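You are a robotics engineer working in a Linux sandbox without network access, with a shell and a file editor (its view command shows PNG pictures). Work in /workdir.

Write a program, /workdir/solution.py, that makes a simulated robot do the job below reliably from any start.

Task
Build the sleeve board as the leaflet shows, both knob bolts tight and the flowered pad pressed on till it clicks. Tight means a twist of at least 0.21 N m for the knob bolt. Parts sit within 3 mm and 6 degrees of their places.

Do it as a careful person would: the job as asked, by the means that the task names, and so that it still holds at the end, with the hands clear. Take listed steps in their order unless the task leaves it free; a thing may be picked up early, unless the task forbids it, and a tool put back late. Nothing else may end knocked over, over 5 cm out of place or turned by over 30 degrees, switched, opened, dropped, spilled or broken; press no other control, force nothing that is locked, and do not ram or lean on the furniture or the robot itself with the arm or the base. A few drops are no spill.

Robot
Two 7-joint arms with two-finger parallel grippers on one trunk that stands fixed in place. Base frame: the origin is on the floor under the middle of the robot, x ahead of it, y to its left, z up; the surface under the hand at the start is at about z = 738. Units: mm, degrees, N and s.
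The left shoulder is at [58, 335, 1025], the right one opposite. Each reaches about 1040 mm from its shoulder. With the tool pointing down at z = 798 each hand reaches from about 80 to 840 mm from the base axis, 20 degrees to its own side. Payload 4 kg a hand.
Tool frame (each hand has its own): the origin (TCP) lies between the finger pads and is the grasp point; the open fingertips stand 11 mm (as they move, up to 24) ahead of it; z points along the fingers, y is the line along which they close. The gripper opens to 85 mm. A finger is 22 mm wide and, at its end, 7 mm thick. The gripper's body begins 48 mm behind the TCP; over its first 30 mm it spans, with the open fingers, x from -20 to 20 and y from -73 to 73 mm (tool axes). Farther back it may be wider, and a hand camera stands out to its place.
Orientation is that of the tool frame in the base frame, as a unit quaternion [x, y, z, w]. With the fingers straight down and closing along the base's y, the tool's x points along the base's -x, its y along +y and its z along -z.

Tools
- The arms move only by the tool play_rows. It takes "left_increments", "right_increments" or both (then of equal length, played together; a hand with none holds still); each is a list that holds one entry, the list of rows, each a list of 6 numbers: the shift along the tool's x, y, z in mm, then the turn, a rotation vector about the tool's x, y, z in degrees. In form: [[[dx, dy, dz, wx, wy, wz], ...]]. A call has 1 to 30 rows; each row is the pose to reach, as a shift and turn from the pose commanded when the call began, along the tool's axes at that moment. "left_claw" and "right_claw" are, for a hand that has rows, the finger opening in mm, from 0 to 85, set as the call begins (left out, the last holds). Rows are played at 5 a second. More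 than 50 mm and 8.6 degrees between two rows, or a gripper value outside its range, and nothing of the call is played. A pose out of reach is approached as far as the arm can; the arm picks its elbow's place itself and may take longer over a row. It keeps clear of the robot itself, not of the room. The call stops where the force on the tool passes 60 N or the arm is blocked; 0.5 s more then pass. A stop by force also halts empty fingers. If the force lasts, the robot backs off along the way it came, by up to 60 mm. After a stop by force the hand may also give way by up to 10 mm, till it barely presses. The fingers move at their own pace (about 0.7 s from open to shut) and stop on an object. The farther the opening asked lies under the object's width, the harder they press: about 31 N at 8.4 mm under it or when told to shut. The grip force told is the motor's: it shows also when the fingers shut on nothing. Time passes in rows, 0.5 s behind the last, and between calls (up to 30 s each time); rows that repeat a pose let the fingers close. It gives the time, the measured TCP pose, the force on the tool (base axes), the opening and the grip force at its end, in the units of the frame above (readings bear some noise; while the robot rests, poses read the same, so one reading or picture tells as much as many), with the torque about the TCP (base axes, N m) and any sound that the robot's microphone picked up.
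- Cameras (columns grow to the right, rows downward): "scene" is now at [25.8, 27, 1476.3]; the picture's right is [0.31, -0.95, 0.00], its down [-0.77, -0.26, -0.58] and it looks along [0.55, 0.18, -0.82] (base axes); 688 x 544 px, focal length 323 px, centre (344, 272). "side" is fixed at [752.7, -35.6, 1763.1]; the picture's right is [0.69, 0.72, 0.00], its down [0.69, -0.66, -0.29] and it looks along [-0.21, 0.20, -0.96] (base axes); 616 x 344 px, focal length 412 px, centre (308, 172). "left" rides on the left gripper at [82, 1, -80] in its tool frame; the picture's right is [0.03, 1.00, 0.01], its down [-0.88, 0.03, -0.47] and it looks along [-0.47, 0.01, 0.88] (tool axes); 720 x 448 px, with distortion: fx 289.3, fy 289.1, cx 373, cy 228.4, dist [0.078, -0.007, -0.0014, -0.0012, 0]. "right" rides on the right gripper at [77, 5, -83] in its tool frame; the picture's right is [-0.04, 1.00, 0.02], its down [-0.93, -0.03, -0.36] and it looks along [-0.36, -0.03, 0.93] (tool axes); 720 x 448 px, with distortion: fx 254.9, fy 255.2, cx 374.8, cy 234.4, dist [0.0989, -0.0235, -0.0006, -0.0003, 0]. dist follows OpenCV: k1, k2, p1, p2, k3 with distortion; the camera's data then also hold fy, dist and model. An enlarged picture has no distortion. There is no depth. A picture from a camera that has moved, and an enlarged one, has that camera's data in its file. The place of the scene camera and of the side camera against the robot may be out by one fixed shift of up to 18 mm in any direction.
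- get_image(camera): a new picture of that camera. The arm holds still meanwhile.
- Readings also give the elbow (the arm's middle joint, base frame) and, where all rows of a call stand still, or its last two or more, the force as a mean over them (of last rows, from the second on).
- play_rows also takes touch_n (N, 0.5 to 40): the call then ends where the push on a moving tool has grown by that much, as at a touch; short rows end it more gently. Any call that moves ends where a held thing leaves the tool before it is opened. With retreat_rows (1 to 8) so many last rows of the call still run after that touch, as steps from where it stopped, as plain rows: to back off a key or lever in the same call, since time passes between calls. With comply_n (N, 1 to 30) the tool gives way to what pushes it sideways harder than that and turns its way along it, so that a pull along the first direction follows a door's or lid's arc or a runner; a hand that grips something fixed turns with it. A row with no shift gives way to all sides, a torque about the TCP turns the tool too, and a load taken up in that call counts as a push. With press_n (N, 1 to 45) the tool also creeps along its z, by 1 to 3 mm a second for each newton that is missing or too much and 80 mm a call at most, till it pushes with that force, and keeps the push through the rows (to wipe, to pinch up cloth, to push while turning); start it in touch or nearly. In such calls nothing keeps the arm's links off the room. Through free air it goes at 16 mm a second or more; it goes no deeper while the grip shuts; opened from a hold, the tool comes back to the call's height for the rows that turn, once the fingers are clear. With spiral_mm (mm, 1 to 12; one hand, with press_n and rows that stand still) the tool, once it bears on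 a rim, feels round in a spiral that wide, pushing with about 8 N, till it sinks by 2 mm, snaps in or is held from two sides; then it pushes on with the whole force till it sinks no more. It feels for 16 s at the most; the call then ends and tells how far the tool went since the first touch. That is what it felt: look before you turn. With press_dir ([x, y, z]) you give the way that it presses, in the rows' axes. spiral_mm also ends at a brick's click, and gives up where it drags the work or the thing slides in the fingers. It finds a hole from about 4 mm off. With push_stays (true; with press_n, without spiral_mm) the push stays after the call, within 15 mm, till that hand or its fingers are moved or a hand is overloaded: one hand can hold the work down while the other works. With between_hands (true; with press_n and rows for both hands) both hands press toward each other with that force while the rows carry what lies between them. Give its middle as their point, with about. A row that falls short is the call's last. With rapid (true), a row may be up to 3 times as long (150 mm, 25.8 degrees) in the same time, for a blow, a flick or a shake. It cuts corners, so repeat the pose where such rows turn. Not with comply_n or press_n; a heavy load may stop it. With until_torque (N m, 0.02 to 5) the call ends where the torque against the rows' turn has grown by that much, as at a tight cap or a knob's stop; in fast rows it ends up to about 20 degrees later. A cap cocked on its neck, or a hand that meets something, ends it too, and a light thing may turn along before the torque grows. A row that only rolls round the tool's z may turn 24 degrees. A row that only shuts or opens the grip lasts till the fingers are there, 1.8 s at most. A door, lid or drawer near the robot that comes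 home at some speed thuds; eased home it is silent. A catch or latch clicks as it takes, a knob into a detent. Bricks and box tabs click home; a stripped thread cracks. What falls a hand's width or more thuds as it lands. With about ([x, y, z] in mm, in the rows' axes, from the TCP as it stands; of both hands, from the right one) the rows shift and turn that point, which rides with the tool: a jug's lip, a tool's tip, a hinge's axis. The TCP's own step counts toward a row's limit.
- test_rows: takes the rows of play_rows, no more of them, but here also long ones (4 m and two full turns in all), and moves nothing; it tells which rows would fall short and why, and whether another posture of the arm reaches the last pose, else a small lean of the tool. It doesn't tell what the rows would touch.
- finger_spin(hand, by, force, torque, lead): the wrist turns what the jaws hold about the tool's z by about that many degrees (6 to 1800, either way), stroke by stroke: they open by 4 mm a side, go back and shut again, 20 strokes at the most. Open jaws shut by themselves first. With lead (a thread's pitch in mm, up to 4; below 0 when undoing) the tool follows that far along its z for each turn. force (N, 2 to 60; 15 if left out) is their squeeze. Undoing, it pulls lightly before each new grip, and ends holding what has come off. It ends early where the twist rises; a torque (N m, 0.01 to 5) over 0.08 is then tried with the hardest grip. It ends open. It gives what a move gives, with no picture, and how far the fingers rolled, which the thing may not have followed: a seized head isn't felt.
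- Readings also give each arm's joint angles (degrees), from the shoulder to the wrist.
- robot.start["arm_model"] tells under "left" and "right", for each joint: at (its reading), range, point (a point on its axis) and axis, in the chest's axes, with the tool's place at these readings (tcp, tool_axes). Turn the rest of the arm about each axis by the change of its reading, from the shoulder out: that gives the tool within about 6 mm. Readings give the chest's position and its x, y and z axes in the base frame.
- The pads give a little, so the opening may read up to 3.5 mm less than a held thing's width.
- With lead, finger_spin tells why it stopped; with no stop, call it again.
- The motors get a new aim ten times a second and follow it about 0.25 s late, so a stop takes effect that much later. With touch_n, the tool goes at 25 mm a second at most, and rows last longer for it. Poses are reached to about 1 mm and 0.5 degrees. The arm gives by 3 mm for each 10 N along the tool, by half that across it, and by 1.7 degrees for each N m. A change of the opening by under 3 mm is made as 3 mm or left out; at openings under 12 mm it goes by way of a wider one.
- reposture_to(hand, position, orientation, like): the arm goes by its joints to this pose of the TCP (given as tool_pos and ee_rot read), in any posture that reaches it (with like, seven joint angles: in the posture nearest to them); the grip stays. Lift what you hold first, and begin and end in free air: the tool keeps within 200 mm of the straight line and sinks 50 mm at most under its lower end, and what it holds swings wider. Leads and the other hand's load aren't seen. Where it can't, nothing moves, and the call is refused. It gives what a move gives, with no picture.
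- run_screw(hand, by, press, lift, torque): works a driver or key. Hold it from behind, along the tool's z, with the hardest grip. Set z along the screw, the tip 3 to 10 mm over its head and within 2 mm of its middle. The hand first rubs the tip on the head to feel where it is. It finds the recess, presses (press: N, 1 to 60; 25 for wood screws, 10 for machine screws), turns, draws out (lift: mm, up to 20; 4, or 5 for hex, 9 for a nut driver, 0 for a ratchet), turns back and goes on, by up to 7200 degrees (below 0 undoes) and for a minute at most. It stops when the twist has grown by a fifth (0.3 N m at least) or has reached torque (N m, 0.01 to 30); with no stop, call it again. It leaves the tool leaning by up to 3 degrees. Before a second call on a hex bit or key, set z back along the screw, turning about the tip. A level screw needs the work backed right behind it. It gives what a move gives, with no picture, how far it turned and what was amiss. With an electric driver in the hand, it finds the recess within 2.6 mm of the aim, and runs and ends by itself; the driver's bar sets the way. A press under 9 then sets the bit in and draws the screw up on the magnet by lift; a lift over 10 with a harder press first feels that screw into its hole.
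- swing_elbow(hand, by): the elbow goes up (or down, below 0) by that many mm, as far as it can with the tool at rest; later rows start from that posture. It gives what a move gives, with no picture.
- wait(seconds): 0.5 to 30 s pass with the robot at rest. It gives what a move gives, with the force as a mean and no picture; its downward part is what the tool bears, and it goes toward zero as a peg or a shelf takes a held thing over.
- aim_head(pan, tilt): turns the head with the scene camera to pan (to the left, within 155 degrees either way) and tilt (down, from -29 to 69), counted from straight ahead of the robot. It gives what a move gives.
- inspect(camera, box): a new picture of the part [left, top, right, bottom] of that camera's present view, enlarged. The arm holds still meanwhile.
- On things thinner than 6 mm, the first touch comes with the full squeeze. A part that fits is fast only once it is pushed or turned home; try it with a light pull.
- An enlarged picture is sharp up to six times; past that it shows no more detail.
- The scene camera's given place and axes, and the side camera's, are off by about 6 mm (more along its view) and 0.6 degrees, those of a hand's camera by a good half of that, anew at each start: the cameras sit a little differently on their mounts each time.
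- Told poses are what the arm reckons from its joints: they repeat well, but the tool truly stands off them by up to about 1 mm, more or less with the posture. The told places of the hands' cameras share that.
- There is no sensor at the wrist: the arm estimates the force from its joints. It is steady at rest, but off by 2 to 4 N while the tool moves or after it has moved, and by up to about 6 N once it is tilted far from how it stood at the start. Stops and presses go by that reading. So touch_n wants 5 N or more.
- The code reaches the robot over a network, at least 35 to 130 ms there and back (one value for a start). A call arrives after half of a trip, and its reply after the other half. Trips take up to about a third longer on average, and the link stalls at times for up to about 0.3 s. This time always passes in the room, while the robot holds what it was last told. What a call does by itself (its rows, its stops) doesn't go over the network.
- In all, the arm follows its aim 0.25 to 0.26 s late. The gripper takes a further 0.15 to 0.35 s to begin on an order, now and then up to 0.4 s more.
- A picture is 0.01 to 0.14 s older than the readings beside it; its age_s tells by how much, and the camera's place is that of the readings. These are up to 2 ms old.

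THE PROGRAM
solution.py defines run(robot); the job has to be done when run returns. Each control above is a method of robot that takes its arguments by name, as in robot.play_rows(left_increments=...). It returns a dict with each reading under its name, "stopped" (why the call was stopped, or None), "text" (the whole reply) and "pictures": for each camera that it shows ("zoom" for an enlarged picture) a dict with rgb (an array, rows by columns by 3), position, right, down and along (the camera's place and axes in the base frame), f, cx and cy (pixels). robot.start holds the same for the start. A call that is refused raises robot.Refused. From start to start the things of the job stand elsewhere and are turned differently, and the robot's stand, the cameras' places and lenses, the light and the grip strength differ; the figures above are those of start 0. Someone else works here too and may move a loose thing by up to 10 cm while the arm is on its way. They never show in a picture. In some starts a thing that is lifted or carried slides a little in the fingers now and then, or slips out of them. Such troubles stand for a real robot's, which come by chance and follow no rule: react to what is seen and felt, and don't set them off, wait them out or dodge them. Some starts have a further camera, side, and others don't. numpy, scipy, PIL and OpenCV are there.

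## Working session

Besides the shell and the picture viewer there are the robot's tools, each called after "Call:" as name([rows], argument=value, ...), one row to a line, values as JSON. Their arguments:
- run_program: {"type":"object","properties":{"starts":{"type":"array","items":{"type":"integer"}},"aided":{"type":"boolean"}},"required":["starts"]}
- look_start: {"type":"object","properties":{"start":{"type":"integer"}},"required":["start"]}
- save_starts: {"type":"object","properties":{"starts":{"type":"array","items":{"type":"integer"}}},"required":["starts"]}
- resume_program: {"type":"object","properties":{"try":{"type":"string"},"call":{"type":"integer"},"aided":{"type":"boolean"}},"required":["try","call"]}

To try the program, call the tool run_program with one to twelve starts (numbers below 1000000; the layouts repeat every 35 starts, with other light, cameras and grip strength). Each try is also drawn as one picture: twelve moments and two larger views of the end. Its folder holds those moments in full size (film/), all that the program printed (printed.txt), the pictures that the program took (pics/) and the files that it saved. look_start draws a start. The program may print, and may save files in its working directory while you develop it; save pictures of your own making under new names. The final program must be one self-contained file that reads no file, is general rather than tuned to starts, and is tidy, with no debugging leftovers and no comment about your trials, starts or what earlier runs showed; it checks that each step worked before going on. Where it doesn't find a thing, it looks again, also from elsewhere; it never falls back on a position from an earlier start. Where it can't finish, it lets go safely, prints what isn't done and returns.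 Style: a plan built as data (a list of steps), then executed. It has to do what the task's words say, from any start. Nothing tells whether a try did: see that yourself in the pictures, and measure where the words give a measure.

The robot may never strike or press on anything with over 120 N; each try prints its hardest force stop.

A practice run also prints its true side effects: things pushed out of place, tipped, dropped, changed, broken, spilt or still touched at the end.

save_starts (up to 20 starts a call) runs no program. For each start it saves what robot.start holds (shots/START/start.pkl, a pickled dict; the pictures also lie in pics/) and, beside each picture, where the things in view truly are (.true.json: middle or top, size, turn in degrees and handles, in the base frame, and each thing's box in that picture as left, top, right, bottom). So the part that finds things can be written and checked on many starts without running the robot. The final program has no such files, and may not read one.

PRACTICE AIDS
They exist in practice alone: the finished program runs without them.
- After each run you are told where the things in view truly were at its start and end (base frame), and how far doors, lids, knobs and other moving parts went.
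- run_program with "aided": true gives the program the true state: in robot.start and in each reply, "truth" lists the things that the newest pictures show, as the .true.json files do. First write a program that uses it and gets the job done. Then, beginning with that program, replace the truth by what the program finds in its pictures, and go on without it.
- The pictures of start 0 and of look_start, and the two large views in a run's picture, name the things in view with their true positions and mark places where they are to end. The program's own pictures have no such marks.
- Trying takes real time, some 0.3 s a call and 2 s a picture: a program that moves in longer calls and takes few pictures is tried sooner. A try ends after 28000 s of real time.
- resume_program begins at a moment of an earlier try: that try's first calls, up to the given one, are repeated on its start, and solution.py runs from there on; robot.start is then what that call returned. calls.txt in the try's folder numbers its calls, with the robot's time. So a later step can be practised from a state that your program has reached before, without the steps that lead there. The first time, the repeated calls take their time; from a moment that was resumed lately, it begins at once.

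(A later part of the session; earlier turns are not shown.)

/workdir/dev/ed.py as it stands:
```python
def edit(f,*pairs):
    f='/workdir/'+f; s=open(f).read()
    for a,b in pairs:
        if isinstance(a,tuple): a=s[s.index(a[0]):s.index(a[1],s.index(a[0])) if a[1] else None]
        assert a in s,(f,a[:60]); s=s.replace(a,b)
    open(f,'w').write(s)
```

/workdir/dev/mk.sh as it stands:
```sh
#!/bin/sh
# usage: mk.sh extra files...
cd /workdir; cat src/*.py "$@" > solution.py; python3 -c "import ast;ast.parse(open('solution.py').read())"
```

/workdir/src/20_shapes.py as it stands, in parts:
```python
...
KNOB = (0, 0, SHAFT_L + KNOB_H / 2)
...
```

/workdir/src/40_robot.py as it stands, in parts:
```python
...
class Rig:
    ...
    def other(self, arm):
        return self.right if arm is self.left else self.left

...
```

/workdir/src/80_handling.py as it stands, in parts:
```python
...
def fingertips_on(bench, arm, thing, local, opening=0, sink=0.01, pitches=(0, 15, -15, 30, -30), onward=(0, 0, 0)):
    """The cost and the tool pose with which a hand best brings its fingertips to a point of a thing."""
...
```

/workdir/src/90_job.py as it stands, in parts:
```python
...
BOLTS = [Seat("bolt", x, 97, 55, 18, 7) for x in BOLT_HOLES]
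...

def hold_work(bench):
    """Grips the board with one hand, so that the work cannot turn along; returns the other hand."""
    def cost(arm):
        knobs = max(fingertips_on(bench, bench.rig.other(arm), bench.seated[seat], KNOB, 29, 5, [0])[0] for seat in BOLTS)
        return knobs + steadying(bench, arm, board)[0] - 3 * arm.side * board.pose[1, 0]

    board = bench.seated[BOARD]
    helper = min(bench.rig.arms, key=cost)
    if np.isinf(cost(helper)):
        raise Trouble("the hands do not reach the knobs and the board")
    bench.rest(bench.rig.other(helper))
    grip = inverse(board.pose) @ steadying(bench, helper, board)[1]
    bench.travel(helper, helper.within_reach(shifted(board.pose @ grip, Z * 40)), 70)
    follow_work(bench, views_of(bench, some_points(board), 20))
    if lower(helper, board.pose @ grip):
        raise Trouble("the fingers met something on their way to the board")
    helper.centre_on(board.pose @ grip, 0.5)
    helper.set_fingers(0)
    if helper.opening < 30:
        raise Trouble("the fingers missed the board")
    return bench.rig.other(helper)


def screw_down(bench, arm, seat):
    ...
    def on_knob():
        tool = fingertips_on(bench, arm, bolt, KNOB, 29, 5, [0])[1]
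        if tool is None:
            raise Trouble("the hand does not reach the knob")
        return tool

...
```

```bash
cd /workdir && cat > /tmp/tidy2.py <<'EOF'
from ed import edit
edit('src/90_job.py',
("""        knobs = max(fingertips_on(bench, bench.rig.other(arm), bench.seated[seat], KNOB, 29, 5, [0])[0] for seat in BOLTS)
""",
"""        knobs = max(turning(bench, bench.rig.other(arm), bench.seated[seat])[0] for seat in BOLTS)
"""),
("""def hold_work(bench):
""",
'''def turning(bench, arm, bolt):
    """The cost and the pose for a hand to turn a bolt by its knob."""
    return fingertips_on(bench, arm, bolt, KNOB, 29, 5, [0])


def hold_work(bench):
'''),
("""        tool = fingertips_on(bench, arm, bolt, KNOB, 29, 5, [0])[1]
""",
"""        tool = turning(bench, arm, bolt)[1]
"""))
EOF
dev/py /tmp/tidy2.py; awk 'length>120 {print FILENAME":"FNR": "$0}' src/*.py; cat dev/smoke.py; cat dev/trace.py; cat dev/truth.py | head -60
```

```text
"""runs all code paths against a blind mock robot"""
import sys,os; sys.path.insert(0,'/workdir/dev'); os.makedirs('/tmp/smoke',exist_ok=True); os.chdir('/tmp/smoke')
from mock import *
n=int(sys.argv[1]) if sys.argv[1:] else 1
def setup(b):
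    if not b.plank:
        m.from_truth(b,[t for f in glob.glob(f'/workdir/shots/{n}/pics/*.true.json') for t in json.load(open(f))['things']])
        find_table(b,View(b.rig.robot.start['pictures']['scene'],np.eye(4),1,[]))
m.PLAN[0].action=m.PLAN[1].action=m.survey=setup; m.match=lambda *a:0.7
for f in('truth','trace'): exec(compile(open(f'/workdir/dev/{f}.py').read(),f,'exec'),m.__dict__)
m.DEV.keep=False; _push=m.push; m.push=lambda a,d,f,h=np.inf:min(_push(a,d,f,h),h)
m.run(Mock(n)); m.recover(m.DEV.bench)

# ---- dev tracing
import pickle,time,sys,traceback
np.set_printoptions(precision=2,suppress=True,linewidth=250)
class DEV: n=0; rig=None; truth={}; log=None; bench=None; pics=0; keep=True
_LOG=open('log.txt','w')
def P(*a): print('[%d]'%DEV.n,*a,flush=True,file=_LOG)
def show(t): return '%s%s y%.1f t%.1f'%(t.kind,t.centre.round(1),heading(t.pose[:3,2 if t.lies else 0]),t.tilt)
def pack(v): return dict(rgb=cv2.imencode('.png',v.rgb)[1],f=v.f,cx=v.middle[0]+.5,cy=v.middle[1]+.5,position=v.told[:3,3],right=v.told[:3,0],down=v.told[:3,1],along=v.told[:3,2],pose=v.pose,slack=v.slack,hands=[(h.pose,[s.corners for s in h.shape.solids]) for h in v.hands])
def state(b,**k): return dict(**k,rig={k:v for k,v in b.rig.state.items() if k!='pictures'},seats=[SEATS.index(s) for s in b.seated],things=[(t.kind,t.pose,t.scale,t.shape.solids[0].corners if t.kind=='leaflet' else None) for t in b.things],built=[b.things.index(t) for t in b.built],level=b.level,scale=b.scale,edges=b.edges,corr=[c.correction for c in (b.rig.head,b.rig.left.camera,b.rig.right.camera)],held=[(b.things.index(a.held),a.grip,a.taken_at,a.opening) if a.held else None for a in b.rig.arms])
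def true_of(t):
    c=[x for x in DEV.truth if KINDS.get(x['name'])==t.kind]
    if not c: return ''
    x=min(c,key=lambda x:norm(x['centre']-t.centre)); return ' true%s y%d t%d'%([int(a) for a in x['centre']],x['yaw'],x['tilt'])
def wrapf(name,owner=None):
    def deco(w):
        if owner is None and name not in globals(): return
        f=getattr(owner,name) if owner else globals()[name]
        g=lambda *a,**k:w(f,*a,**k)
        if owner: setattr(owner,name,g)
        else: globals()[name]=g
    return deco
@wrapf('call',Rig)
def _(f,self,control,**k):
    DEV.n+=1; DEV.rig=self; r=f(self,control,**k)
    if 'truth' in r: DEV.truth=r['truth']
    if control=='inspect': DEV.pics+=1
    if control not in('inspect','get_image'):
        ex=[l for l in r['text'].split('\n') if l and not l.startswith(('left_','right_','chest','head pan','clock','left joints','right joints','stops so far')) and 'mean' not in l]
        if ex: P('  !',control,ex)
        if DEV.log is not None:
            a,p0=DEV.log[0]; DEV.log.append('%.1f,%.1f,%.1f:%.0f,%.0f,%.0f'%(*(a.tool[:3,3]-p0),*a.force))
    return r
@wrapf('__init__',Bench)
def _(f,self,rig): f(self,rig); DEV.bench=self; pickle.dump(dict(rig.robot.start),open('start.pkl','wb'))
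@wrapf('travel',Bench)
def _(f,b,arm,goal,*a):
    if not b.way_to(arm,goal,max(arm.opening,*a,0)): P('NOWAY',arm.name); pickle.dump(state(b,goal=goal,arm=arm.name),open('way%04d.pkl'%DEV.n,'wb'))
    return f(b,arm,goal,*a)
@wrapf('__init__',Trouble)
def _(f,self,*a): f(self,*a); P('TROUBLE',*a,'|',*[x.name for x in traceback.extract_stack()[4:-2] if x.name[0] not in '_<' and x.name not in('run','execute','g')],*[round(a.opening,1) for a in DEV.rig.arms]); pickle.dump(state(DEV.bench),open('t%04d.pkl'%DEV.n,'wb'))
@wrapf('push')
def _(f,arm,*a,**k):
    DEV.log=[(arm,arm.tool[:3,3])]; F=arm.force
    try: return f(arm,*a,**k)
    finally: P('  push',np.array(a),F,' '.join(DEV.log[1:])); DEV.log=None
@wrapf('take_stock')
def _(f,b,views,*a,**kw):
    pickle.dump(([pack(v) for v in views],state(b)),open('stock%04d.pkl'%DEV.n,'wb')); k=len(b.things)
    r=f(b,views,*a,**kw); P('stock',*map(show,b.things[k:]),'| lacking',lacking(b),len(r)); return r
@wrapf('__iter__',RodSearch)
def _(f,self):
    for t,s in f(self): P('   rod %.2f'%s,show(t)); yield t,s
@wrapf('views_of')
def _(f,b,*a):
    vs=f(b,*a)
    if DEV.keep: pickle.dump(([pack(v) for v in vs],state(b),DEV.truth),open('v%04d.pkl'%DEV.n,'wb'))
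    return vs
@wrapf('match')
def _(f,thing,views,others=()):
    r=f(thing,views,others); who=sys._getframe(2).f_code.co_name
    who=sys._getframe(3).f_code.co_name if who=='borne_out' else who*(who=='calibrate_hand')
    if who in('locate','measure_grip','measure_seated') and thing.kind!='plank' or who=='calibrate_hand' and len(views)>1:
        P(' ',who,show(thing),true_of(thing),'m%.2f'%r,*['%.2f'%f(thing,[v],others) for v in views],*(['s%.4f z%.1f'%(thing.scale,thing.pose[2,3])] if who[0]=='c' else []))
        ims=[]
        for v in views:
            im=v.rgb.copy()
            for t in {thing,*(DEV.bench.built if DEV.bench else [])}:
                for a,b in v.project(v.contour(t,others)[0]): im[int(round(b)),int(round(a))]=(0,255,0) if t is thing else (0,200,255)
            ims.append(np.pad(im[:544,:,::-1],((0,max(0,544-im.shape[0])),(0,0),(0,0))))
        if ims: cv2.imwrite('f%04d_%s.jpg'%(DEV.n,thing.kind),np.hstack(ims),[cv2.IMWRITE_JPEG_QUALITY,92])
    return r
@wrapf('measure_grip')
def _(f,bench,arm,*a):
    g=arm.grip.copy(); p=bench.plank.pose.copy()
    try: return f(bench,arm,*a)
    finally: P('   grip change',arm.grip[:3,3]-g[:3,3],rotvec(arm.grip@inverse(g)),'plank',bench.plank.pose[:3,3]-p[:3,3],'open',arm.opening)
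@wrapf('measure_seated')
def _(f,*a):
    r=f(*a); p=a[0].seated[a[1]]; P('   seated',r,apply(inverse(a[0].on_work(a[1].x,a[1].home)),p.pose[:3,3])); return r
@wrapf('press')
def _(f,*a):
    r=f(*a); P('   pressed %.1f'%r); return r
@wrapf('pick')
def _(f,bench,thing,*a,**k):
    t=f(bench,thing,*a,**k)
    if not t: P('nopick',thing.kind); return t
    P('picked',thing.kind,t.arm.name,'cost %.1f lean %.0f open %.1f of %.1f'%(t.cost,norm(yaw_and_lean(t.grasp.tool)[1]),t.arm.opening,t.grasp.width),'F',t.arm.read('gripper_force'),k or ''); return t
if 'PLAN' in globals():
    def traced(i,step,f):
        def g(b,*a):
            P('STEP',i,step.text,'cpu %.0f'%time.process_time()); pickle.dump(state(b),open('state%04d_%02d.pkl'%(DEV.n,i),'wb'))
            try: return f(b,*a)
            except Trouble: raise
            except Exception: P('CRASH',traceback.format_exc()); raise
        return g
    @wrapf('recover')
    def _(f,b):
        P('RECOVER')
        try: return f(b)
        except Trouble: raise
        except Exception: P('CRASH',traceback.format_exc()); raise
    @wrapf('run')
    def _(f,robot):
        try: f(robot)
        except Exception as e: print('CRASH',repr(e)); P('CRASH',traceback.format_exc())
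        P('END cpu %.0f pics %d'%(time.process_time(),DEV.pics))
    for i,step in enumerate(PLAN): step.action=traced(i,step,step.action)
KINDS={'base plank':'plank','riser block':'riser','tapered board':'board','dowel':'dowel','washer':'washer','flowered pad':'pad','knob bolt':'bolt','hardware stand':'stand','leaflet':'leaflet'}
def from_truth(bench,truth,rng=np.random.RandomState(0)):
    th=list({(t['name'],tuple(t['centre'])):t for t in truth}.values())
    p=[t for t in th if t['name']=='base plank'][0]; s=p['size'][0]/380; bench.scale=s; bench.level=(p['foot_top_z'][0]+p['foot_top_z'][1]+p['centre'][2]-27*s)/3
    bench.things=[]
    for t in th:
        k=KINDS.get(t['name'])
        if k is None: continue
        R=rot(Z*t['yaw'])
        if k=='leaflet':
            w,d,h=t['size']
            if (R@Y)[0]<0: R=rot(Z*180)@R
            pts=np.vstack([box((-w/2,w/2),(-d/2,d/2),(-h/2,)),box((-w/2,w/2),(-d/2+.45*h,d/2),(h/2,))])
            bench.things.append(Thing(k,Shape([Solid(pts,False)]),pose(R,t['centre']))); continue
        if t['tilt']>5: R=rot(Z*(rng.rand()*360 if k=='bolt' else 180))@rot(Y*t['tilt'])
        c=np.array(t['centre']); sh=SHAPES[k]; T=pose(R,c-R@sh.centre*s)
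        if abs(t['foot_top_z'][0]-bench.level)<2 and t['tilt']<5: T[2,3]=bench.level
        bench.things.append(Thing(k,sh,T,s))
    bench.plank=[t for t in bench.things if t.kind=='plank'][0]
```

```bash
cd /workdir && dev/mk.sh && timeout 560 python3 dev/smoke.py 1 2>&1 | tail -5; grep -c CRASH /tmp/smoke/log.txt; dev/mk.sh dev/truth.py dev/trace.py; df -h /workdir | tail -1; du -sh runs
```

```text
The sleeve board is built.
0
/dev/vda        252G   14G   68G  17% /
12G	runs
```

Call:
run_program(starts=[210,211,212,213,214,215,216,217,218,219,220,221])

```text
start 210: the program ran to its end; ended at 1659 s after 894 calls; force stops 0; side effects: none; picture: runs/058_start210/film.png
truly, at the start (base frame, mm): base plank middle [566.0, 159.0, 746.0], turned -67.0 degrees; riser block middle [447.0, 490.0, 767.0], turned -141.0 degrees; tapered board middle [600.0, 473.0, 749.0], turned 112.0 degrees; dowel middle [743.0, -50.0, 757.0], turned -92.0 degrees; dowel middle [364.0, 172.0, 757.0], turned -148.0 degrees; dowel middle [617.0, 87.0, 775.0], turned 103.0 degrees; dowel middle [595.0, -228.0, 757.0], turned -29.0 degrees; washer middle [634.0, -88.0, 781.0], turned 88.0 degrees; washer middle [653.0, -154.0, 781.0], turned -77.0 degrees; flowered pad middle [412.0, 210.0, 746.0], turned 108.0 degrees; knob bolt middle [432.0, 11.0, 747.0], turned -177.0 degrees; knob bolt middle [487.0, -98.0, 747.0], turned 92.0 degrees; hardware stand middle [643.0, -121.0, 761.0], turned -74.0 degrees; leaflet middle [876.0, 276.0, 877.0], turned -79.0 degrees
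truly, at the end (base frame, mm): base plank middle [563.0, 160.0, 746.0], turned -66.0 degrees; riser block middle [531.0, 235.0, 785.0], turned -66.0 degrees; tapered board middle [564.0, 161.0, 826.0], turned -67.0 degrees; dowel middle [517.0, 269.0, 808.0], turned -85.0 degrees; dowel middle [553.0, 183.0, 761.0], turned -145.0 degrees; dowel middle [516.0, 269.0, 761.0], turned 106.0 degrees; dowel middle [554.0, 183.0, 808.0], turned -149.0 degrees; washer middle [504.0, 296.0, 832.0], turned 91.0 degrees; washer middle [528.0, 242.0, 832.0], turned -73.0 degrees; flowered pad middle [587.0, 106.0, 839.0], turned -67.0 degrees; knob bolt middle [528.0, 242.0, 797.0], turned -111.0 degrees; knob bolt middle [504.0, 296.0, 797.0], turned -61.0 degrees
press the second dowel into the riser: the dowel slipped out of the fingers
The sleeve board is built.

start 211: the program ran to its end; ended at 1517 s after 893 calls; force stops 0; side effects: none; picture: runs/058_start211/film.png
truly, at the start (base frame, mm): base plank middle [537.0, 208.0, 749.0], turned -94.0 degrees; riser block middle [642.0, 491.0, 769.0], turned 43.0 degrees; tapered board middle [647.0, 184.0, 752.0], turned -94.0 degrees; dowel middle [523.0, 156.0, 777.0], turned 63.0 degrees; dowel middle [688.0, -108.0, 759.0], turned -151.0 degrees; dowel middle [590.0, 32.0, 759.0], turned -94.0 degrees; dowel middle [597.0, -29.0, 759.0], turned -74.0 degrees; washer middle [437.0, -137.0, 782.0], turned 75.0 degrees; washer middle [409.0, -198.0, 782.0], turned -134.0 degrees; flowered pad middle [411.0, 480.0, 749.0], turned -107.0 degrees; knob bolt middle [415.0, -19.0, 750.0], turned 180.0 degrees; knob bolt middle [337.0, 42.0, 749.0], turned 179.0 degrees; hardware stand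 middle [423.0, -168.0, 763.0], turned -114.0 degrees
truly, at the end (base frame, mm): base plank middle [537.0, 207.0, 749.0], turned -94.0 degrees; riser block middle [543.0, 286.0, 787.0], turned -94.0 degrees; tapered board middle [537.0, 206.0, 827.0], turned -94.0 degrees; dowel middle [545.0, 322.0, 763.0], turned 66.0 degrees; dowel middle [539.0, 230.0, 809.0], turned -91.0 degrees; washer middle [547.0, 351.0, 832.0], turned 88.0 degrees; washer middle [543.0, 293.0, 832.0], turned -133.0 degrees; flowered pad middle [533.0, 148.0, 840.0], turned -94.0 degrees; knob bolt middle [543.0, 293.0, 798.0], turned 84.0 degrees; knob bolt middle [547.0, 351.0, 798.0], turned 71.0 degrees
press the second dowel into the riser: the dowel is not where it was seen
set the board on the dowels: the board slipped out of the fingers
The sleeve board is built.

start 212: the program ran to its end; ended at 1480 s after 794 calls; force stops 0; side effects: none; picture: runs/058_start212/film.png
truly, at the start (base frame, mm): base plank middle [657.0, 232.0, 743.0], turned -90.0 degrees; riser block middle [612.0, 517.0, 763.0], turned -173.0 degrees; tapered board middle [807.0, 284.0, 746.0], turned -84.0 degrees; dowel middle [721.0, -6.0, 753.0], turned -139.0 degrees; dowel middle [547.0, 78.0, 771.0], turned -22.0 degrees; dowel middle [764.0, -244.0, 753.0], turned -154.0 degrees; dowel middle [561.0, -228.0, 753.0], turned -61.0 degrees; washer middle [683.0, -109.0, 776.0], turned 90.0 degrees; washer middle [689.0, -176.0, 776.0], turned 112.0 degrees; flowered pad middle [525.0, 106.0, 743.0], turned -78.0 degrees; knob bolt middle [538.0, -122.0, 744.0], turned 129.0 degrees; knob bolt middle [629.0, -19.0, 744.0], turned 162.0 degrees; hardware stand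 middle [686.0, -143.0, 757.0], turned -86.0 degrees
truly, at the end (base frame, mm): base plank middle [655.0, 229.0, 743.0], turned -90.0 degrees; riser block middle [656.0, 308.0, 780.0], turned -90.0 degrees; tapered board middle [656.0, 229.0, 821.0], turned -90.0 degrees; dowel middle [656.0, 253.0, 757.0], turned -143.0 degrees; dowel middle [655.0, 344.0, 757.0], turned -20.0 degrees; dowel middle [656.0, 253.0, 803.0], turned -135.0 degrees; dowel middle [656.0, 344.0, 803.0], turned -45.0 degrees; washer middle [656.0, 374.0, 826.0], turned 81.0 degrees; washer middle [655.0, 316.0, 826.0], turned 117.0 degrees; flowered pad middle [656.0, 171.0, 833.0], turned -90.0 degrees; knob bolt middle [655.0, 373.0, 792.0], turned 14.0 degrees; knob bolt middle [655.0, 316.0, 792.0], turned -94.0 degrees
The sleeve board is built.

start 213: the program ran to its end; ended at 1483 s after 816 calls; force stops 0; side effects: none; picture: runs/058_start213/film.png
truly, at the start (base frame, mm): base plank middle [643.0, 18.0, 759.0], turned -86.0 degrees; riser block middle [710.0, 337.0, 780.0], turned -6.0 degrees; tapered board middle [854.0, 57.0, 762.0], turned 100.0 degrees; dowel middle [599.0, -377.0, 770.0], turned 109.0 degrees; dowel middle [580.0, -92.0, 756.0], turned 98.0 degrees; dowel middle [785.0, -95.0, 770.0], turned -44.0 degrees; dowel middle [581.0, -233.0, 770.0], turned -99.0 degrees; washer middle [691.0, -285.0, 793.0], turned 92.0 degrees; washer middle [691.0, -354.0, 793.0], turned 87.0 degrees; flowered pad middle [522.0, 364.0, 759.0], turned -107.0 degrees; knob bolt middle [534.0, -175.0, 760.0], turned -81.0 degrees; knob bolt middle [751.0, -195.0, 760.0], turned -121.0 degrees; hardware stand middle [691.0, -320.0,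 774.0], turned -89.0 degrees
truly, at the end (base frame, mm): base plank middle [640.0, 20.0, 759.0], turned -86.0 degrees; riser block middle [634.0, 102.0, 798.0], turned -85.0 degrees; tapered board middle [641.0, 20.0, 839.0], turned -85.0 degrees; dowel middle [631.0, 139.0, 820.0], turned 140.0 degrees; dowel middle [631.0, 139.0, 774.0], turned -131.0 degrees; dowel middle [639.0, 45.0, 820.0], turned -73.0 degrees; dowel middle [638.0, 45.0, 774.0], turned -67.0 degrees; washer middle [628.0, 169.0, 845.0], turned -139.0 degrees; washer middle [633.0, 109.0, 845.0], turned 93.0 degrees; flowered pad middle [646.0, -39.0, 852.0], turned -85.0 degrees; knob bolt middle [628.0, 168.0, 809.0], turned 36.0 degrees; knob bolt middle [633.0, 109.0, 809.0], turned -118.0 degrees
The sleeve board is built.

start 214: the program ran to its end; ended at 1371 s after 811 calls; force stops 0; side effects: none; picture: runs/058_start214/film.png
truly, at the start (base frame, mm): base plank middle [543.0, 140.0, 750.0], turned -101.0 degrees; riser block middle [637.0, 470.0, 771.0], turned 167.0 degrees; tapered board middle [693.0, 156.0, 753.0], turned -90.0 degrees; dowel middle [476.0, -297.0, 761.0], turned 157.0 degrees; dowel middle [412.0, -120.0, 761.0], turned -164.0 degrees; dowel middle [702.0, -85.0, 761.0], turned 65.0 degrees; dowel middle [391.0, 25.0, 761.0], turned 16.0 degrees; washer middle [540.0, -126.0, 784.0], turned -105.0 degrees; washer middle [529.0, -194.0, 784.0], turned 67.0 degrees; flowered pad middle [470.0, 283.0, 750.0], turned 79.0 degrees; knob bolt middle [749.0, -153.0, 751.0], turned 4.0 degrees; knob bolt middle [609.0, -108.0, 777.0], turned -9.0 degrees; hardware stand middle [535.0, -160.0, 765.0], turned -99.0 degrees
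truly, at the end (base frame, mm): base plank middle [541.0, 142.0, 750.0], turned -100.0 degrees; riser block middle [555.0, 222.0, 788.0], turned -100.0 degrees; tapered board middle [540.0, 141.0, 830.0], turned -100.0 degrees; dowel middle [561.0, 258.0, 811.0], turned 156.0 degrees; dowel middle [545.0, 166.0, 765.0], turned -171.0 degrees; dowel middle [545.0, 165.0, 811.0], turned 79.0 degrees; dowel middle [561.0, 259.0, 765.0], turned 35.0 degrees; washer middle [567.0, 287.0, 835.0], turned -108.0 degrees; washer middle [557.0, 229.0, 835.0], turned 65.0 degrees; flowered pad middle [529.0, 83.0, 843.0], turned -100.0 degrees; knob bolt middle [567.0, 288.0, 800.0], turned 98.0 degrees; knob bolt middle [556.0, 230.0, 800.0], turned -172.0 degrees
The sleeve board is built.

start 215: the program ran to its end; ended at 2307 s after 1266 calls; force stops 0; side effects: none; picture: runs/058_start215/film.png
truly, at the start (base frame, mm): base plank middle [658.0, 72.0, 756.0], turned -100.0 degrees; riser block middle [759.0, 446.0, 777.0], turned 28.0 degrees; tapered board middle [798.0, 51.0, 759.0], turned 86.0 degrees; dowel middle [697.0, -128.0, 767.0], turned -172.0 degrees; dowel middle [610.0, -371.0, 767.0], turned -124.0 degrees; dowel middle [553.0, 79.0, 784.0], turned -62.0 degrees; dowel middle [552.0, 8.0, 784.0], turned -88.0 degrees; washer middle [637.0, -238.0, 790.0], turned 89.0 degrees; washer middle [622.0, -304.0, 790.0], turned 99.0 degrees; flowered pad middle [552.0, 118.0, 756.0], turned -94.0 degrees; knob bolt middle [469.0, -285.0, 757.0], turned 151.0 degrees; knob bolt middle [508.0, -115.0, 757.0], turned 66.0 degrees; hardware stand middle [630.0, -272.0, 771.0], turned -102.0 degrees
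truly, at the end (base frame, mm): base plank middle [659.0, 75.0, 756.0], turned -100.0 degrees; riser block middle [673.0, 155.0, 794.0], turned -100.0 degrees; tapered board middle [659.0, 75.0, 835.0], turned -100.0 degrees; dowel middle [680.0, 191.0, 817.0], turned -176.0 degrees; dowel middle [663.0, 99.0, 771.0], turned -58.0 degrees; dowel middle [679.0, 191.0, 771.0], turned -88.0 degrees; washer middle [684.0, 220.0, 841.0], turned 89.0 degrees; washer middle [674.0, 162.0, 841.0], turned -135.0 degrees; flowered pad middle [649.0, 18.0, 848.0], turned -100.0 degrees; knob bolt middle [684.0, 219.0, 806.0], turned -10.0 degrees; knob bolt middle [674.0, 162.0, 806.0], turned 86.0 degrees
set the board on the dowels: the board is not where it was seen
set the board on the dowels: no hand can take the board as it lies
set the board on the dowels: no hand can take the board as it lies
set the board on the dowels: no hand can take the board as it lies
set the board on the dowels: no hand can take the board as it lies
press the pad on till it clicks: the pad is not where it was seen
The sleeve board is built.

start 216: the program ran to its end; ended at 1602 s after 920 calls; force stops 0; side effects: none; picture: runs/058_start216/film.png
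truly, at the start (base frame, mm): base plank middle [561.0, 132.0, 749.0], turned -82.0 degrees; riser block middle [690.0, 503.0, 768.0], turned 33.0 degrees; tapered board middle [693.0, 197.0, 752.0], turned -84.0 degrees; dowel middle [656.0, -33.0, 759.0], turned -151.0 degrees; dowel middle [791.0, 47.0, 759.0], turned 139.0 degrees; dowel middle [578.0, 80.0, 776.0], turned 8.0 degrees; dowel middle [750.0, -244.0, 759.0], turned -95.0 degrees; washer middle [658.0, -108.0, 781.0], turned -99.0 degrees; washer middle [669.0, -172.0, 781.0], turned -100.0 degrees; flowered pad middle [403.0, 399.0, 749.0], turned 91.0 degrees; knob bolt middle [472.0, -115.0, 750.0], turned -116.0 degrees; knob bolt middle [651.0, 60.0, 750.0], turned -167.0 degrees; hardware stand middle [664.0, -140.0, 763.0], turned -80.0 degrees
truly, at the end (base frame, mm): base plank middle [560.0, 132.0, 749.0], turned -81.0 degrees; riser block middle [549.0, 209.0, 785.0], turned -81.0 degrees; tapered board middle [562.0, 133.0, 824.0], turned -81.0 degrees; dowel middle [557.0, 155.0, 763.0], turned -150.0 degrees; dowel middle [544.0, 243.0, 763.0], turned 8.0 degrees; dowel middle [544.0, 243.0, 806.0], turned -95.0 degrees; washer middle [539.0, 271.0, 829.0], turned -104.0 degrees; washer middle [548.0, 215.0, 829.0], turned 33.0 degrees; flowered pad middle [571.0, 78.0, 836.0], turned -81.0 degrees; knob bolt middle [540.0, 270.0, 796.0], turned 14.0 degrees; knob bolt middle [548.0, 215.0, 796.0], turned -124.0 degrees
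set the riser on the dowels: the riser is not where it was seen
put the first knob bolt in: reposture_to was refused: it found no way there; nothing moved
The sleeve board is built.

start 217: the program ran to its end; ended at 1652 s after 939 calls; force stops 0; side effects: none; picture: runs/058_start217/film.png
truly, at the start (base frame, mm): base plank middle [449.0, 155.0, 747.0], turned 89.0 degrees; riser block middle [335.0, 457.0, 767.0], turned -134.0 degrees; tapered board middle [552.0, 226.0, 750.0], turned -94.0 degrees; dowel middle [307.0, -227.0, 757.0], turned 81.0 degrees; dowel middle [548.0, -118.0, 757.0], turned -107.0 degrees; dowel middle [459.0, 3.0, 774.0], turned 48.0 degrees; dowel middle [322.0, 55.0, 757.0], turned -168.0 degrees; washer middle [413.0, -151.0, 779.0], turned -100.0 degrees; washer middle [410.0, -216.0, 779.0], turned 86.0 degrees; flowered pad middle [270.0, 237.0, 747.0], turned 79.0 degrees; knob bolt middle [300.0, -24.0, 748.0], turned -126.0 degrees; knob bolt middle [543.0, -245.0, 748.0], turned -119.0 degrees; hardware stand middle [411.0, -183.0, 761.0], turned -93.0 degrees; leaflet middle [725.0, 15.0, 870.0], turned -92.0 degrees
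truly, at the end (base frame, mm): base plank middle [447.0, 153.0, 747.0], turned 89.0 degrees; riser block middle [445.0, 76.0, 783.0], turned 89.0 degrees; tapered board middle [446.0, 154.0, 823.0], turned 89.0 degrees; dowel middle [446.0, 130.0, 805.0], turned 80.0 degrees; dowel middle [446.0, 130.0, 761.0], turned -107.0 degrees; dowel middle [444.0, 41.0, 761.0], turned 44.0 degrees; dowel middle [444.0, 42.0, 805.0], turned -168.0 degrees; washer middle [444.0, 14.0, 828.0], turned -111.0 degrees; washer middle [445.0, 70.0, 828.0], turned 86.0 degrees; flowered pad middle [446.0, 210.0, 835.0], turned 89.0 degrees; knob bolt middle [444.0, 13.0, 794.0], turned -104.0 degrees; knob bolt middle [445.0, 69.0, 794.0], turned -53.0 degrees
put the first knob bolt in: the left arm finds no free way
The sleeve board is built.

start 218: the program ran to its end; ended at 1425 s after 819 calls; force stops 0; side effects: none; picture: runs/058_start218/film.png
truly, at the start (base frame, mm): base plank middle [552.0, -22.0, 752.0], turned -104.0 degrees; riser block middle [667.0, 341.0, 772.0], turned -72.0 degrees; tapered board middle [678.0, -45.0, 755.0], turned -117.0 degrees; dowel middle [696.0, -198.0, 763.0], turned 142.0 degrees; dowel middle [544.0, -474.0, 763.0], turned -169.0 degrees; dowel middle [370.0, -275.0, 763.0], turned 92.0 degrees; dowel middle [471.0, -22.0, 763.0], turned 3.0 degrees; washer middle [464.0, -299.0, 785.0], turned -111.0 degrees; washer middle [448.0, -365.0, 785.0], turned 49.0 degrees; flowered pad middle [435.0, 129.0, 752.0], turned -89.0 degrees; knob bolt middle [593.0, -431.0, 753.0], turned 110.0 degrees; knob bolt middle [387.0, -91.0, 753.0], turned 154.0 degrees; hardware stand middle [456.0, -332.0,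 767.0], turned -103.0 degrees; leaflet middle [864.0, -177.0, 875.0], turned -115.0 degrees
truly, at the end (base frame, mm): base plank middle [553.0, -20.0, 752.0], turned -104.0 degrees; riser block middle [571.0, 58.0, 790.0], turned -104.0 degrees; tapered board middle [552.0, -20.0, 830.0], turned -104.0 degrees; dowel middle [559.0, 4.0, 767.0], turned 155.0 degrees; dowel middle [580.0, 92.0, 812.0], turned 92.0 degrees; dowel middle [581.0, 92.0, 767.0], turned 1.0 degrees; washer middle [574.0, 64.0, 835.0], turned -112.0 degrees; washer middle [587.0, 120.0, 835.0], turned 54.0 degrees; flowered pad middle [538.0, -76.0, 843.0], turned -104.0 degrees; knob bolt middle [587.0, 120.0, 801.0], turned 112.0 degrees; knob bolt middle [573.0, 64.0, 801.0], turned 160.0 degrees; hardware stand middle [456.0, -332.0, 767.0], turned -103.0 degrees
The sleeve board is built.

start 219: the program ran to its end; ended at 1565 s after 905 calls; force stops 0; side effects: none; picture: runs/058_start219/film.png
truly, at the start (base frame, mm): base plank middle [513.0, 69.0, 745.0], turned -105.0 degrees; riser block middle [453.0, 337.0, 766.0], turned 175.0 degrees; tapered board middle [660.0, 182.0, 748.0], turned -88.0 degrees; dowel middle [590.0, -339.0, 756.0], turned -135.0 degrees; dowel middle [539.0, -15.0, 774.0], turned -31.0 degrees; dowel middle [397.0, 90.0, 774.0], turned 25.0 degrees; dowel middle [385.0, -98.0, 756.0], turned 97.0 degrees; washer middle [480.0, -186.0, 779.0], turned 100.0 degrees; washer middle [470.0, -253.0, 779.0], turned 64.0 degrees; flowered pad middle [402.0, 146.0, 745.0], turned -85.0 degrees; knob bolt middle [608.0, -179.0, 746.0], turned 53.0 degrees; knob bolt middle [405.0, -376.0, 746.0], turned 29.0 degrees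; hardware stand middle [475.0, -219.0, 760.0], turned -99.0 degrees; leaflet middle [864.0, 116.0, 862.0], turned -105.0 degrees
truly, at the end (base frame, mm): base plank middle [512.0, 72.0, 745.0], turned -104.0 degrees; riser block middle [532.0, 150.0, 783.0], turned -104.0 degrees; tapered board middle [512.0, 72.0, 825.0], turned -105.0 degrees; dowel middle [519.0, 95.0, 806.0], turned -89.0 degrees; dowel middle [541.0, 186.0, 760.0], turned -31.0 degrees; dowel middle [518.0, 96.0, 760.0], turned 30.0 degrees; dowel middle [542.0, 185.0, 806.0], turned 119.0 degrees; washer middle [549.0, 214.0, 830.0], turned 104.0 degrees; washer middle [534.0, 157.0, 830.0], turned 79.0 degrees; flowered pad middle [498.0, 15.0, 837.0], turned -105.0 degrees; knob bolt middle [534.0, 157.0, 795.0], turned -5.0 degrees; knob bolt middle [549.0, 214.0, 795.0], turned 123.0 degrees
press the first dowel into the riser: the dowel slipped out of the fingers
The sleeve board is built.

start 220: the program ran to its end; ended at 1508 s after 842 calls; force stops 0; side effects: none; picture: runs/058_start220/film.png
truly, at the start (base frame, mm): base plank middle [578.0, 43.0, 758.0], turned -103.0 degrees; riser block middle [699.0, 454.0, 778.0], turned 123.0 degrees; tapered board middle [467.0, 260.0, 761.0], turned 88.0 degrees; dowel middle [531.0, 15.0, 785.0], turned 81.0 degrees; dowel middle [389.0, -264.0, 768.0], turned -74.0 degrees; dowel middle [342.0, -199.0, 768.0], turned 85.0 degrees; dowel middle [623.0, -202.0, 768.0], turned 64.0 degrees; washer middle [497.0, -182.0, 790.0], turned 64.0 degrees; washer middle [485.0, -247.0, 790.0], turned 80.0 degrees; flowered pad middle [706.0, -5.0, 758.0], turned 59.0 degrees; knob bolt middle [614.0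, -377.0, 759.0], turned -176.0 degrees; knob bolt middle [457.0, -66.0, 759.0], turned -60.0 degrees; hardware stand middle [491.0, -214.0, 772.0], turned -101.0 degrees
truly, at the end (base frame, mm): base plank middle [577.0, 43.0, 758.0], turned -102.0 degrees; riser block middle [593.0, 118.0, 794.0], turned -102.0 degrees; tapered board middle [577.0, 42.0, 834.0], turned -102.0 degrees; dowel middle [600.0, 152.0, 772.0], turned 86.0 degrees; dowel middle [600.0, 152.0, 816.0], turned -81.0 degrees; dowel middle [581.0, 66.0, 772.0], turned 88.0 degrees; dowel middle [582.0, 66.0, 816.0], turned 79.0 degrees; washer middle [607.0, 180.0, 839.0], turned 62.0 degrees; washer middle [595.0, 125.0, 839.0], turned 86.0 degrees; flowered pad middle [566.0, -13.0, 846.0], turned -102.0 degrees; knob bolt middle [594.0, 125.0, 805.0], turned -120.0 degrees; knob bolt middle [606.0, 180.0, 805.0], turned -49.0 degrees
press the pad on till it clicks: no hand can take the pad as it lies
The sleeve board is built.

start 221: the program ran to its end; ended at 1726 s after 1038 calls; force stops 0; side effects: none; picture: runs/058_start221/film.png
truly, at the start (base frame, mm): base plank middle [581.0, 62.0, 754.0], turned -101.0 degrees; riser block middle [704.0, 415.0, 774.0], turned -108.0 degrees; tapered board middle [682.0, -54.0, 757.0], turned -97.0 degrees; dowel middle [483.0, -147.0, 765.0], turned 69.0 degrees; dowel middle [539.0, -401.0, 765.0], turned -165.0 degrees; dowel middle [644.0, -355.0, 765.0], turned -41.0 degrees; dowel middle [505.0, -99.0, 782.0], turned -87.0 degrees; washer middle [543.0, -270.0, 787.0], turned 84.0 degrees; washer middle [535.0, -336.0, 787.0], turned -111.0 degrees; flowered pad middle [483.0, 172.0, 754.0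], turned 84.0 degrees; knob bolt middle [408.0, -228.0, 755.0], turned -85.0 degrees; knob bolt middle [419.0, -325.0, 755.0], turned 40.0 degrees; hardware stand middle [539.0, -303.0, 769.0], turned -97.0 degrees
truly, at the end (base frame, mm): base plank middle [580.0, 61.0, 754.0], turned -101.0 degrees; riser block middle [595.0, 140.0, 791.0], turned -101.0 degrees; tapered board middle [581.0, 61.0, 832.0], turned -101.0 degrees; dowel middle [585.0, 85.0, 768.0], turned 70.0 degrees; dowel middle [585.0, 85.0, 814.0], turned 91.0 degrees; dowel middle [602.0, 174.0, 814.0], turned 123.0 degrees; dowel middle [602.0, 174.0, 769.0], turned -57.0 degrees; washer middle [608.0, 202.0, 837.0], turned 82.0 degrees; washer middle [597.0, 146.0, 837.0], turned -35.0 degrees; flowered pad middle [570.0, 5.0, 844.0], turned -101.0 degrees; knob bolt middle [597.0, 146.0, 803.0], turned 41.0 degrees; knob bolt middle [608.0, 202.0, 803.0], turned 123.0 degrees
set the riser on the dowels: the riser slipped out of the fingers
press the first dowel into the riser: the dowel slipped out of the fingers
The sleeve board is built.
```

```bash
cd /workdir; for s in 210 211 219 221; do echo == $s; grep -n -B4 'TROUBLE.*slipped' runs/058_start$s/log.txt | cut -c1-220; done
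```

```text
== 210
64-[327] STEP 6 press the second dowel into the riser cpu 71
65-[332]   locate dowel[ 594.8 -228.7  757.4] y-11.4 t0.0  m0.92 0.98 0.73 1.00
66-[339] picked dowel right cost 0.4 lean 15 open 11.5 of 11.9 F 37.4 
67-[340]   ! play_rows ['stopped in row 11 (right hand): the held thing left the tool; the commanded pose is now the measured one']
68:[340] TROUBLE the dowel slipped out of the fingers | press_in bring travel play 0.0 0.0
== 211
89-[417]   locate board[646.6 183.3 751.7] y-93.5 t0.2  m0.99 0.99 0.99 1.00
90-[417]   locate board[646.6 183.3 751.7] y-93.5 t0.2  m0.99 0.99 0.99 1.00
91-[424] picked board left cost 0.4 lean 0 open 59.5 of 58.7 F 43.3 
92-[425]   ! play_rows ['stopped in row 7 (left hand): the held thing left the tool; the commanded pose is now the measured one']
93:[425] TROUBLE the board slipped out of the fingers | press_in bring travel play 0.0 85.0
== 219
50-[262]    pressed -0.0
51-[262] STEP 5 press the first dowel into the riser cpu 63
52-[266]   locate dowel[386.1 -97.7 755.2] y-2.0 t0.0  m0.97 0.00 0.94 1.00
53-[271]   ! play_rows ['stopped in row 6 (left hand): the held thing left the tool; the commanded pose is now the measured one']
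54:[271] TROUBLE the dowel slipped out of the fingers | press_in bring fetch pick play 0.0 85.0
== 221
41-[215] STEP 4 set the riser on the dowels cpu 70
42-[219]   locate riser[704.7 413.7 774.1] y-108.0 t0.1  m0.98 1.00 0.97 0.97
43-[219]   locate riser[704.7 413.7 774.1] y-108.0 t0.1  m0.98 1.00 0.97 0.97
44-[225]   ! play_rows ['stopped in row 6 (left hand): the held thing left the tool; the commanded pose is now the measured one']
45:[225] TROUBLE the riser slipped out of the fingers | press_in bring fetch pick play 24.0 85.0
--
71-[324] STEP 5 press the first dowel into the riser cpu 103
72-[331]   locate dowel[ 539.  -400.8  764.7] y1.3 t0.0  m0.95 0.92 0.86 1.00
73-[336] picked dowel right cost 0.3 lean 15 open 11.7 of 11.5 F 31.9 
74-[337]   ! play_rows ['heard: thud', 'stopped in row 19 (right hand): the held thing left the tool; the commanded pose is now the measured one']
75:[337] TROUBLE the dowel slipped out of the fingers | press_in bring travel play 0.0 0.0
```

```bash
cd /workdir && grep -n -E 'STEP|TROUBLE|RECOVER|stock|picked|nopick|locate|NOWAY' runs/058_start215/log.txt | sed -n '/STEP 7/,/STEP 9/p' | cut -c1-260
```

```text
107:[488] STEP 7 set the board on the dowels cpu 115
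108:[492]   locate board[797.3  51.5 759.2] y86.3 t0.1  m0.97 0.98 0.92 1.00
109:[492]   locate board[797.3  51.5 759.2] y86.3 t0.1  m0.97 0.98 0.92 1.00
110:[497] picked board left cost 3.6 lean 30 open 7.7 of 7.3 F 32.0 {'makeshift': True}
114:[508]   locate board[599.7 246.  759.2] y74.7 t0.0  m0.32 0.54 0.02 0.47
115:[508]   locate board[599.7 246.  759.2] y74.7 t0.0  m0.32 0.54 0.02 0.47
116:[508] TROUBLE the board is not where it was seen | press_in bring fetch pick examine 78.0 25.2
117:[508] RECOVER
122:[530] stock board[578.8 210.3 776.9] y74.7 t0.6 stand[ 630.6 -272.2  767.9] y-102.5 t0.3 washer[ 637.8 -238.8  789.8] y-0.0 t0.0 washer[ 622.8 -304.5  790. ] y0.0 t0.0 bolt[ 507.4 -115.3  757.3] y-60.5 t82.2 bolt[ 468.1 -284.6  757.3] y-104.5 t82.2 | lacki
123:[543] stock | lacking ['pad'] 0
124:[556] stock | lacking ['pad'] 0
125:[572] stock pad[561.1 205.1 815.8] y152.9 t32.5 | lacking [] 0
130:[576] STEP 7 set the board on the dowels cpu 188
131:[576] TROUBLE no hand can take the board as it lies | press_in bring fetch 85.0 85.0
132:[576] RECOVER
137:[601] stock board[578.7 210.5 776.9] y74.8 t0.6 stand[ 630.6 -272.2  767.9] y-102.4 t0.2 washer[ 638.5 -238.9  789.9] y0.0 t0.0 washer[ 623.1 -304.8  789.9] y-0.0 t0.0 bolt[ 507.5 -115.1  757.3] y-60.4 t82.2 bolt[ 469.2 -285.9  757.3] y-105.6 t82.2 | lacki
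138:[614] stock | lacking ['pad'] 0
139:[627] stock | lacking ['pad'] 0
140:[643] stock pad[584.  266.8 800.8] y-5.8 t17.4 | lacking [] 0
145:[647] STEP 7 set the board on the dowels cpu 290
146:[647] TROUBLE no hand can take the board as it lies | press_in bring fetch 85.0 85.0
147:[647] RECOVER
152:[672] stock board[578.8 210.3 776.7] y74.8 t0.6 stand[ 630.6 -272.3  767.8] y-102.5 t0.3 washer[ 637.8 -238.9  789.8] y-0.0 t0.0 washer[ 623.5 -305.   790. ] y-0.0 t0.0 bolt[ 507.5 -115.6  757.3] y-60.7 t82.2 bolt[ 469.3 -285.9  757.3] y-105.8 t82.2 | lack
153:[685] stock | lacking ['pad'] 0
154:[698] stock | lacking ['pad'] 0
155:[714] stock pad[583.3 266.7 801.7] y-5.6 t17.9 | lacking [] 0
160:[718] STEP 7 set the board on the dowels cpu 407
161:[718] TROUBLE no hand can take the board as it lies | press_in bring fetch 85.0 85.0
162:[718] RECOVER
167:[743] stock board[578.7 210.2 776.6] y74.8 t0.6 stand[ 630.5 -272.5  767.8] y-102.5 t0.3 washer[ 637.6 -239.1  789.7] y0.0 t0.0 washer[ 623.1 -305.3  790. ] y-0.0 t0.0 bolt[ 507.4 -115.9  757.3] y-60.9 t82.2 bolt[ 468.6 -285.8  757.3] y-105.4 t82.2 | lacki
168:[756] stock | lacking ['pad'] 0
169:[769] stock | lacking ['pad'] 0
170:[785] stock pad[584.  267.1 800.8] y-5.2 t18.9 | lacking [] 0
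175:[789] STEP 7 set the board on the dowels cpu 539
176:[789] TROUBLE no hand can take the board as it lies | press_in bring fetch 85.0 85.0
177:[789] RECOVER
182:[814] stock board[578.8 210.3 776.6] y74.8 t0.6 stand[ 630.6 -272.4  767.8] y-102.5 t0.3 pad[869.   -3.6 834.7] y-11.9 t21.1 washer[ 638.2 -238.8  789.7] y-0.0 t0.0 washer[ 623.1 -305.1  790. ] y-0.0 t0.0 bolt[ 507.4 -115.2  757.3] y-60.6 t82.2 bolt[ 468.8
187:[822] STEP 7 set the board on the dowels cpu 643
188:[827]   locate board[579.  210.4 776.7] y74.7 t0.6  m0.95 0.98 0.88 0.98
189:[827]   locate board[579.  210.4 776.7] y74.7 t0.6  m0.95 0.98 0.88 0.98
190:[835] picked board left cost 0.1 lean 1 open 59.7 of 59.4 F 30.4 
200:[875] STEP 8 lay the first washer on its hole cpu 648
201:[879]   locate washer[ 636.8 -238.1  789.8] y1.7 t0.0  m0.91 0.83 0.95 0.92
202:[884] picked washer left cost 2.2 lean 23 open 23.1 of 23.5 F 32.1 
210:[909] STEP 9 lay the second washer on its hole cpu 679
```

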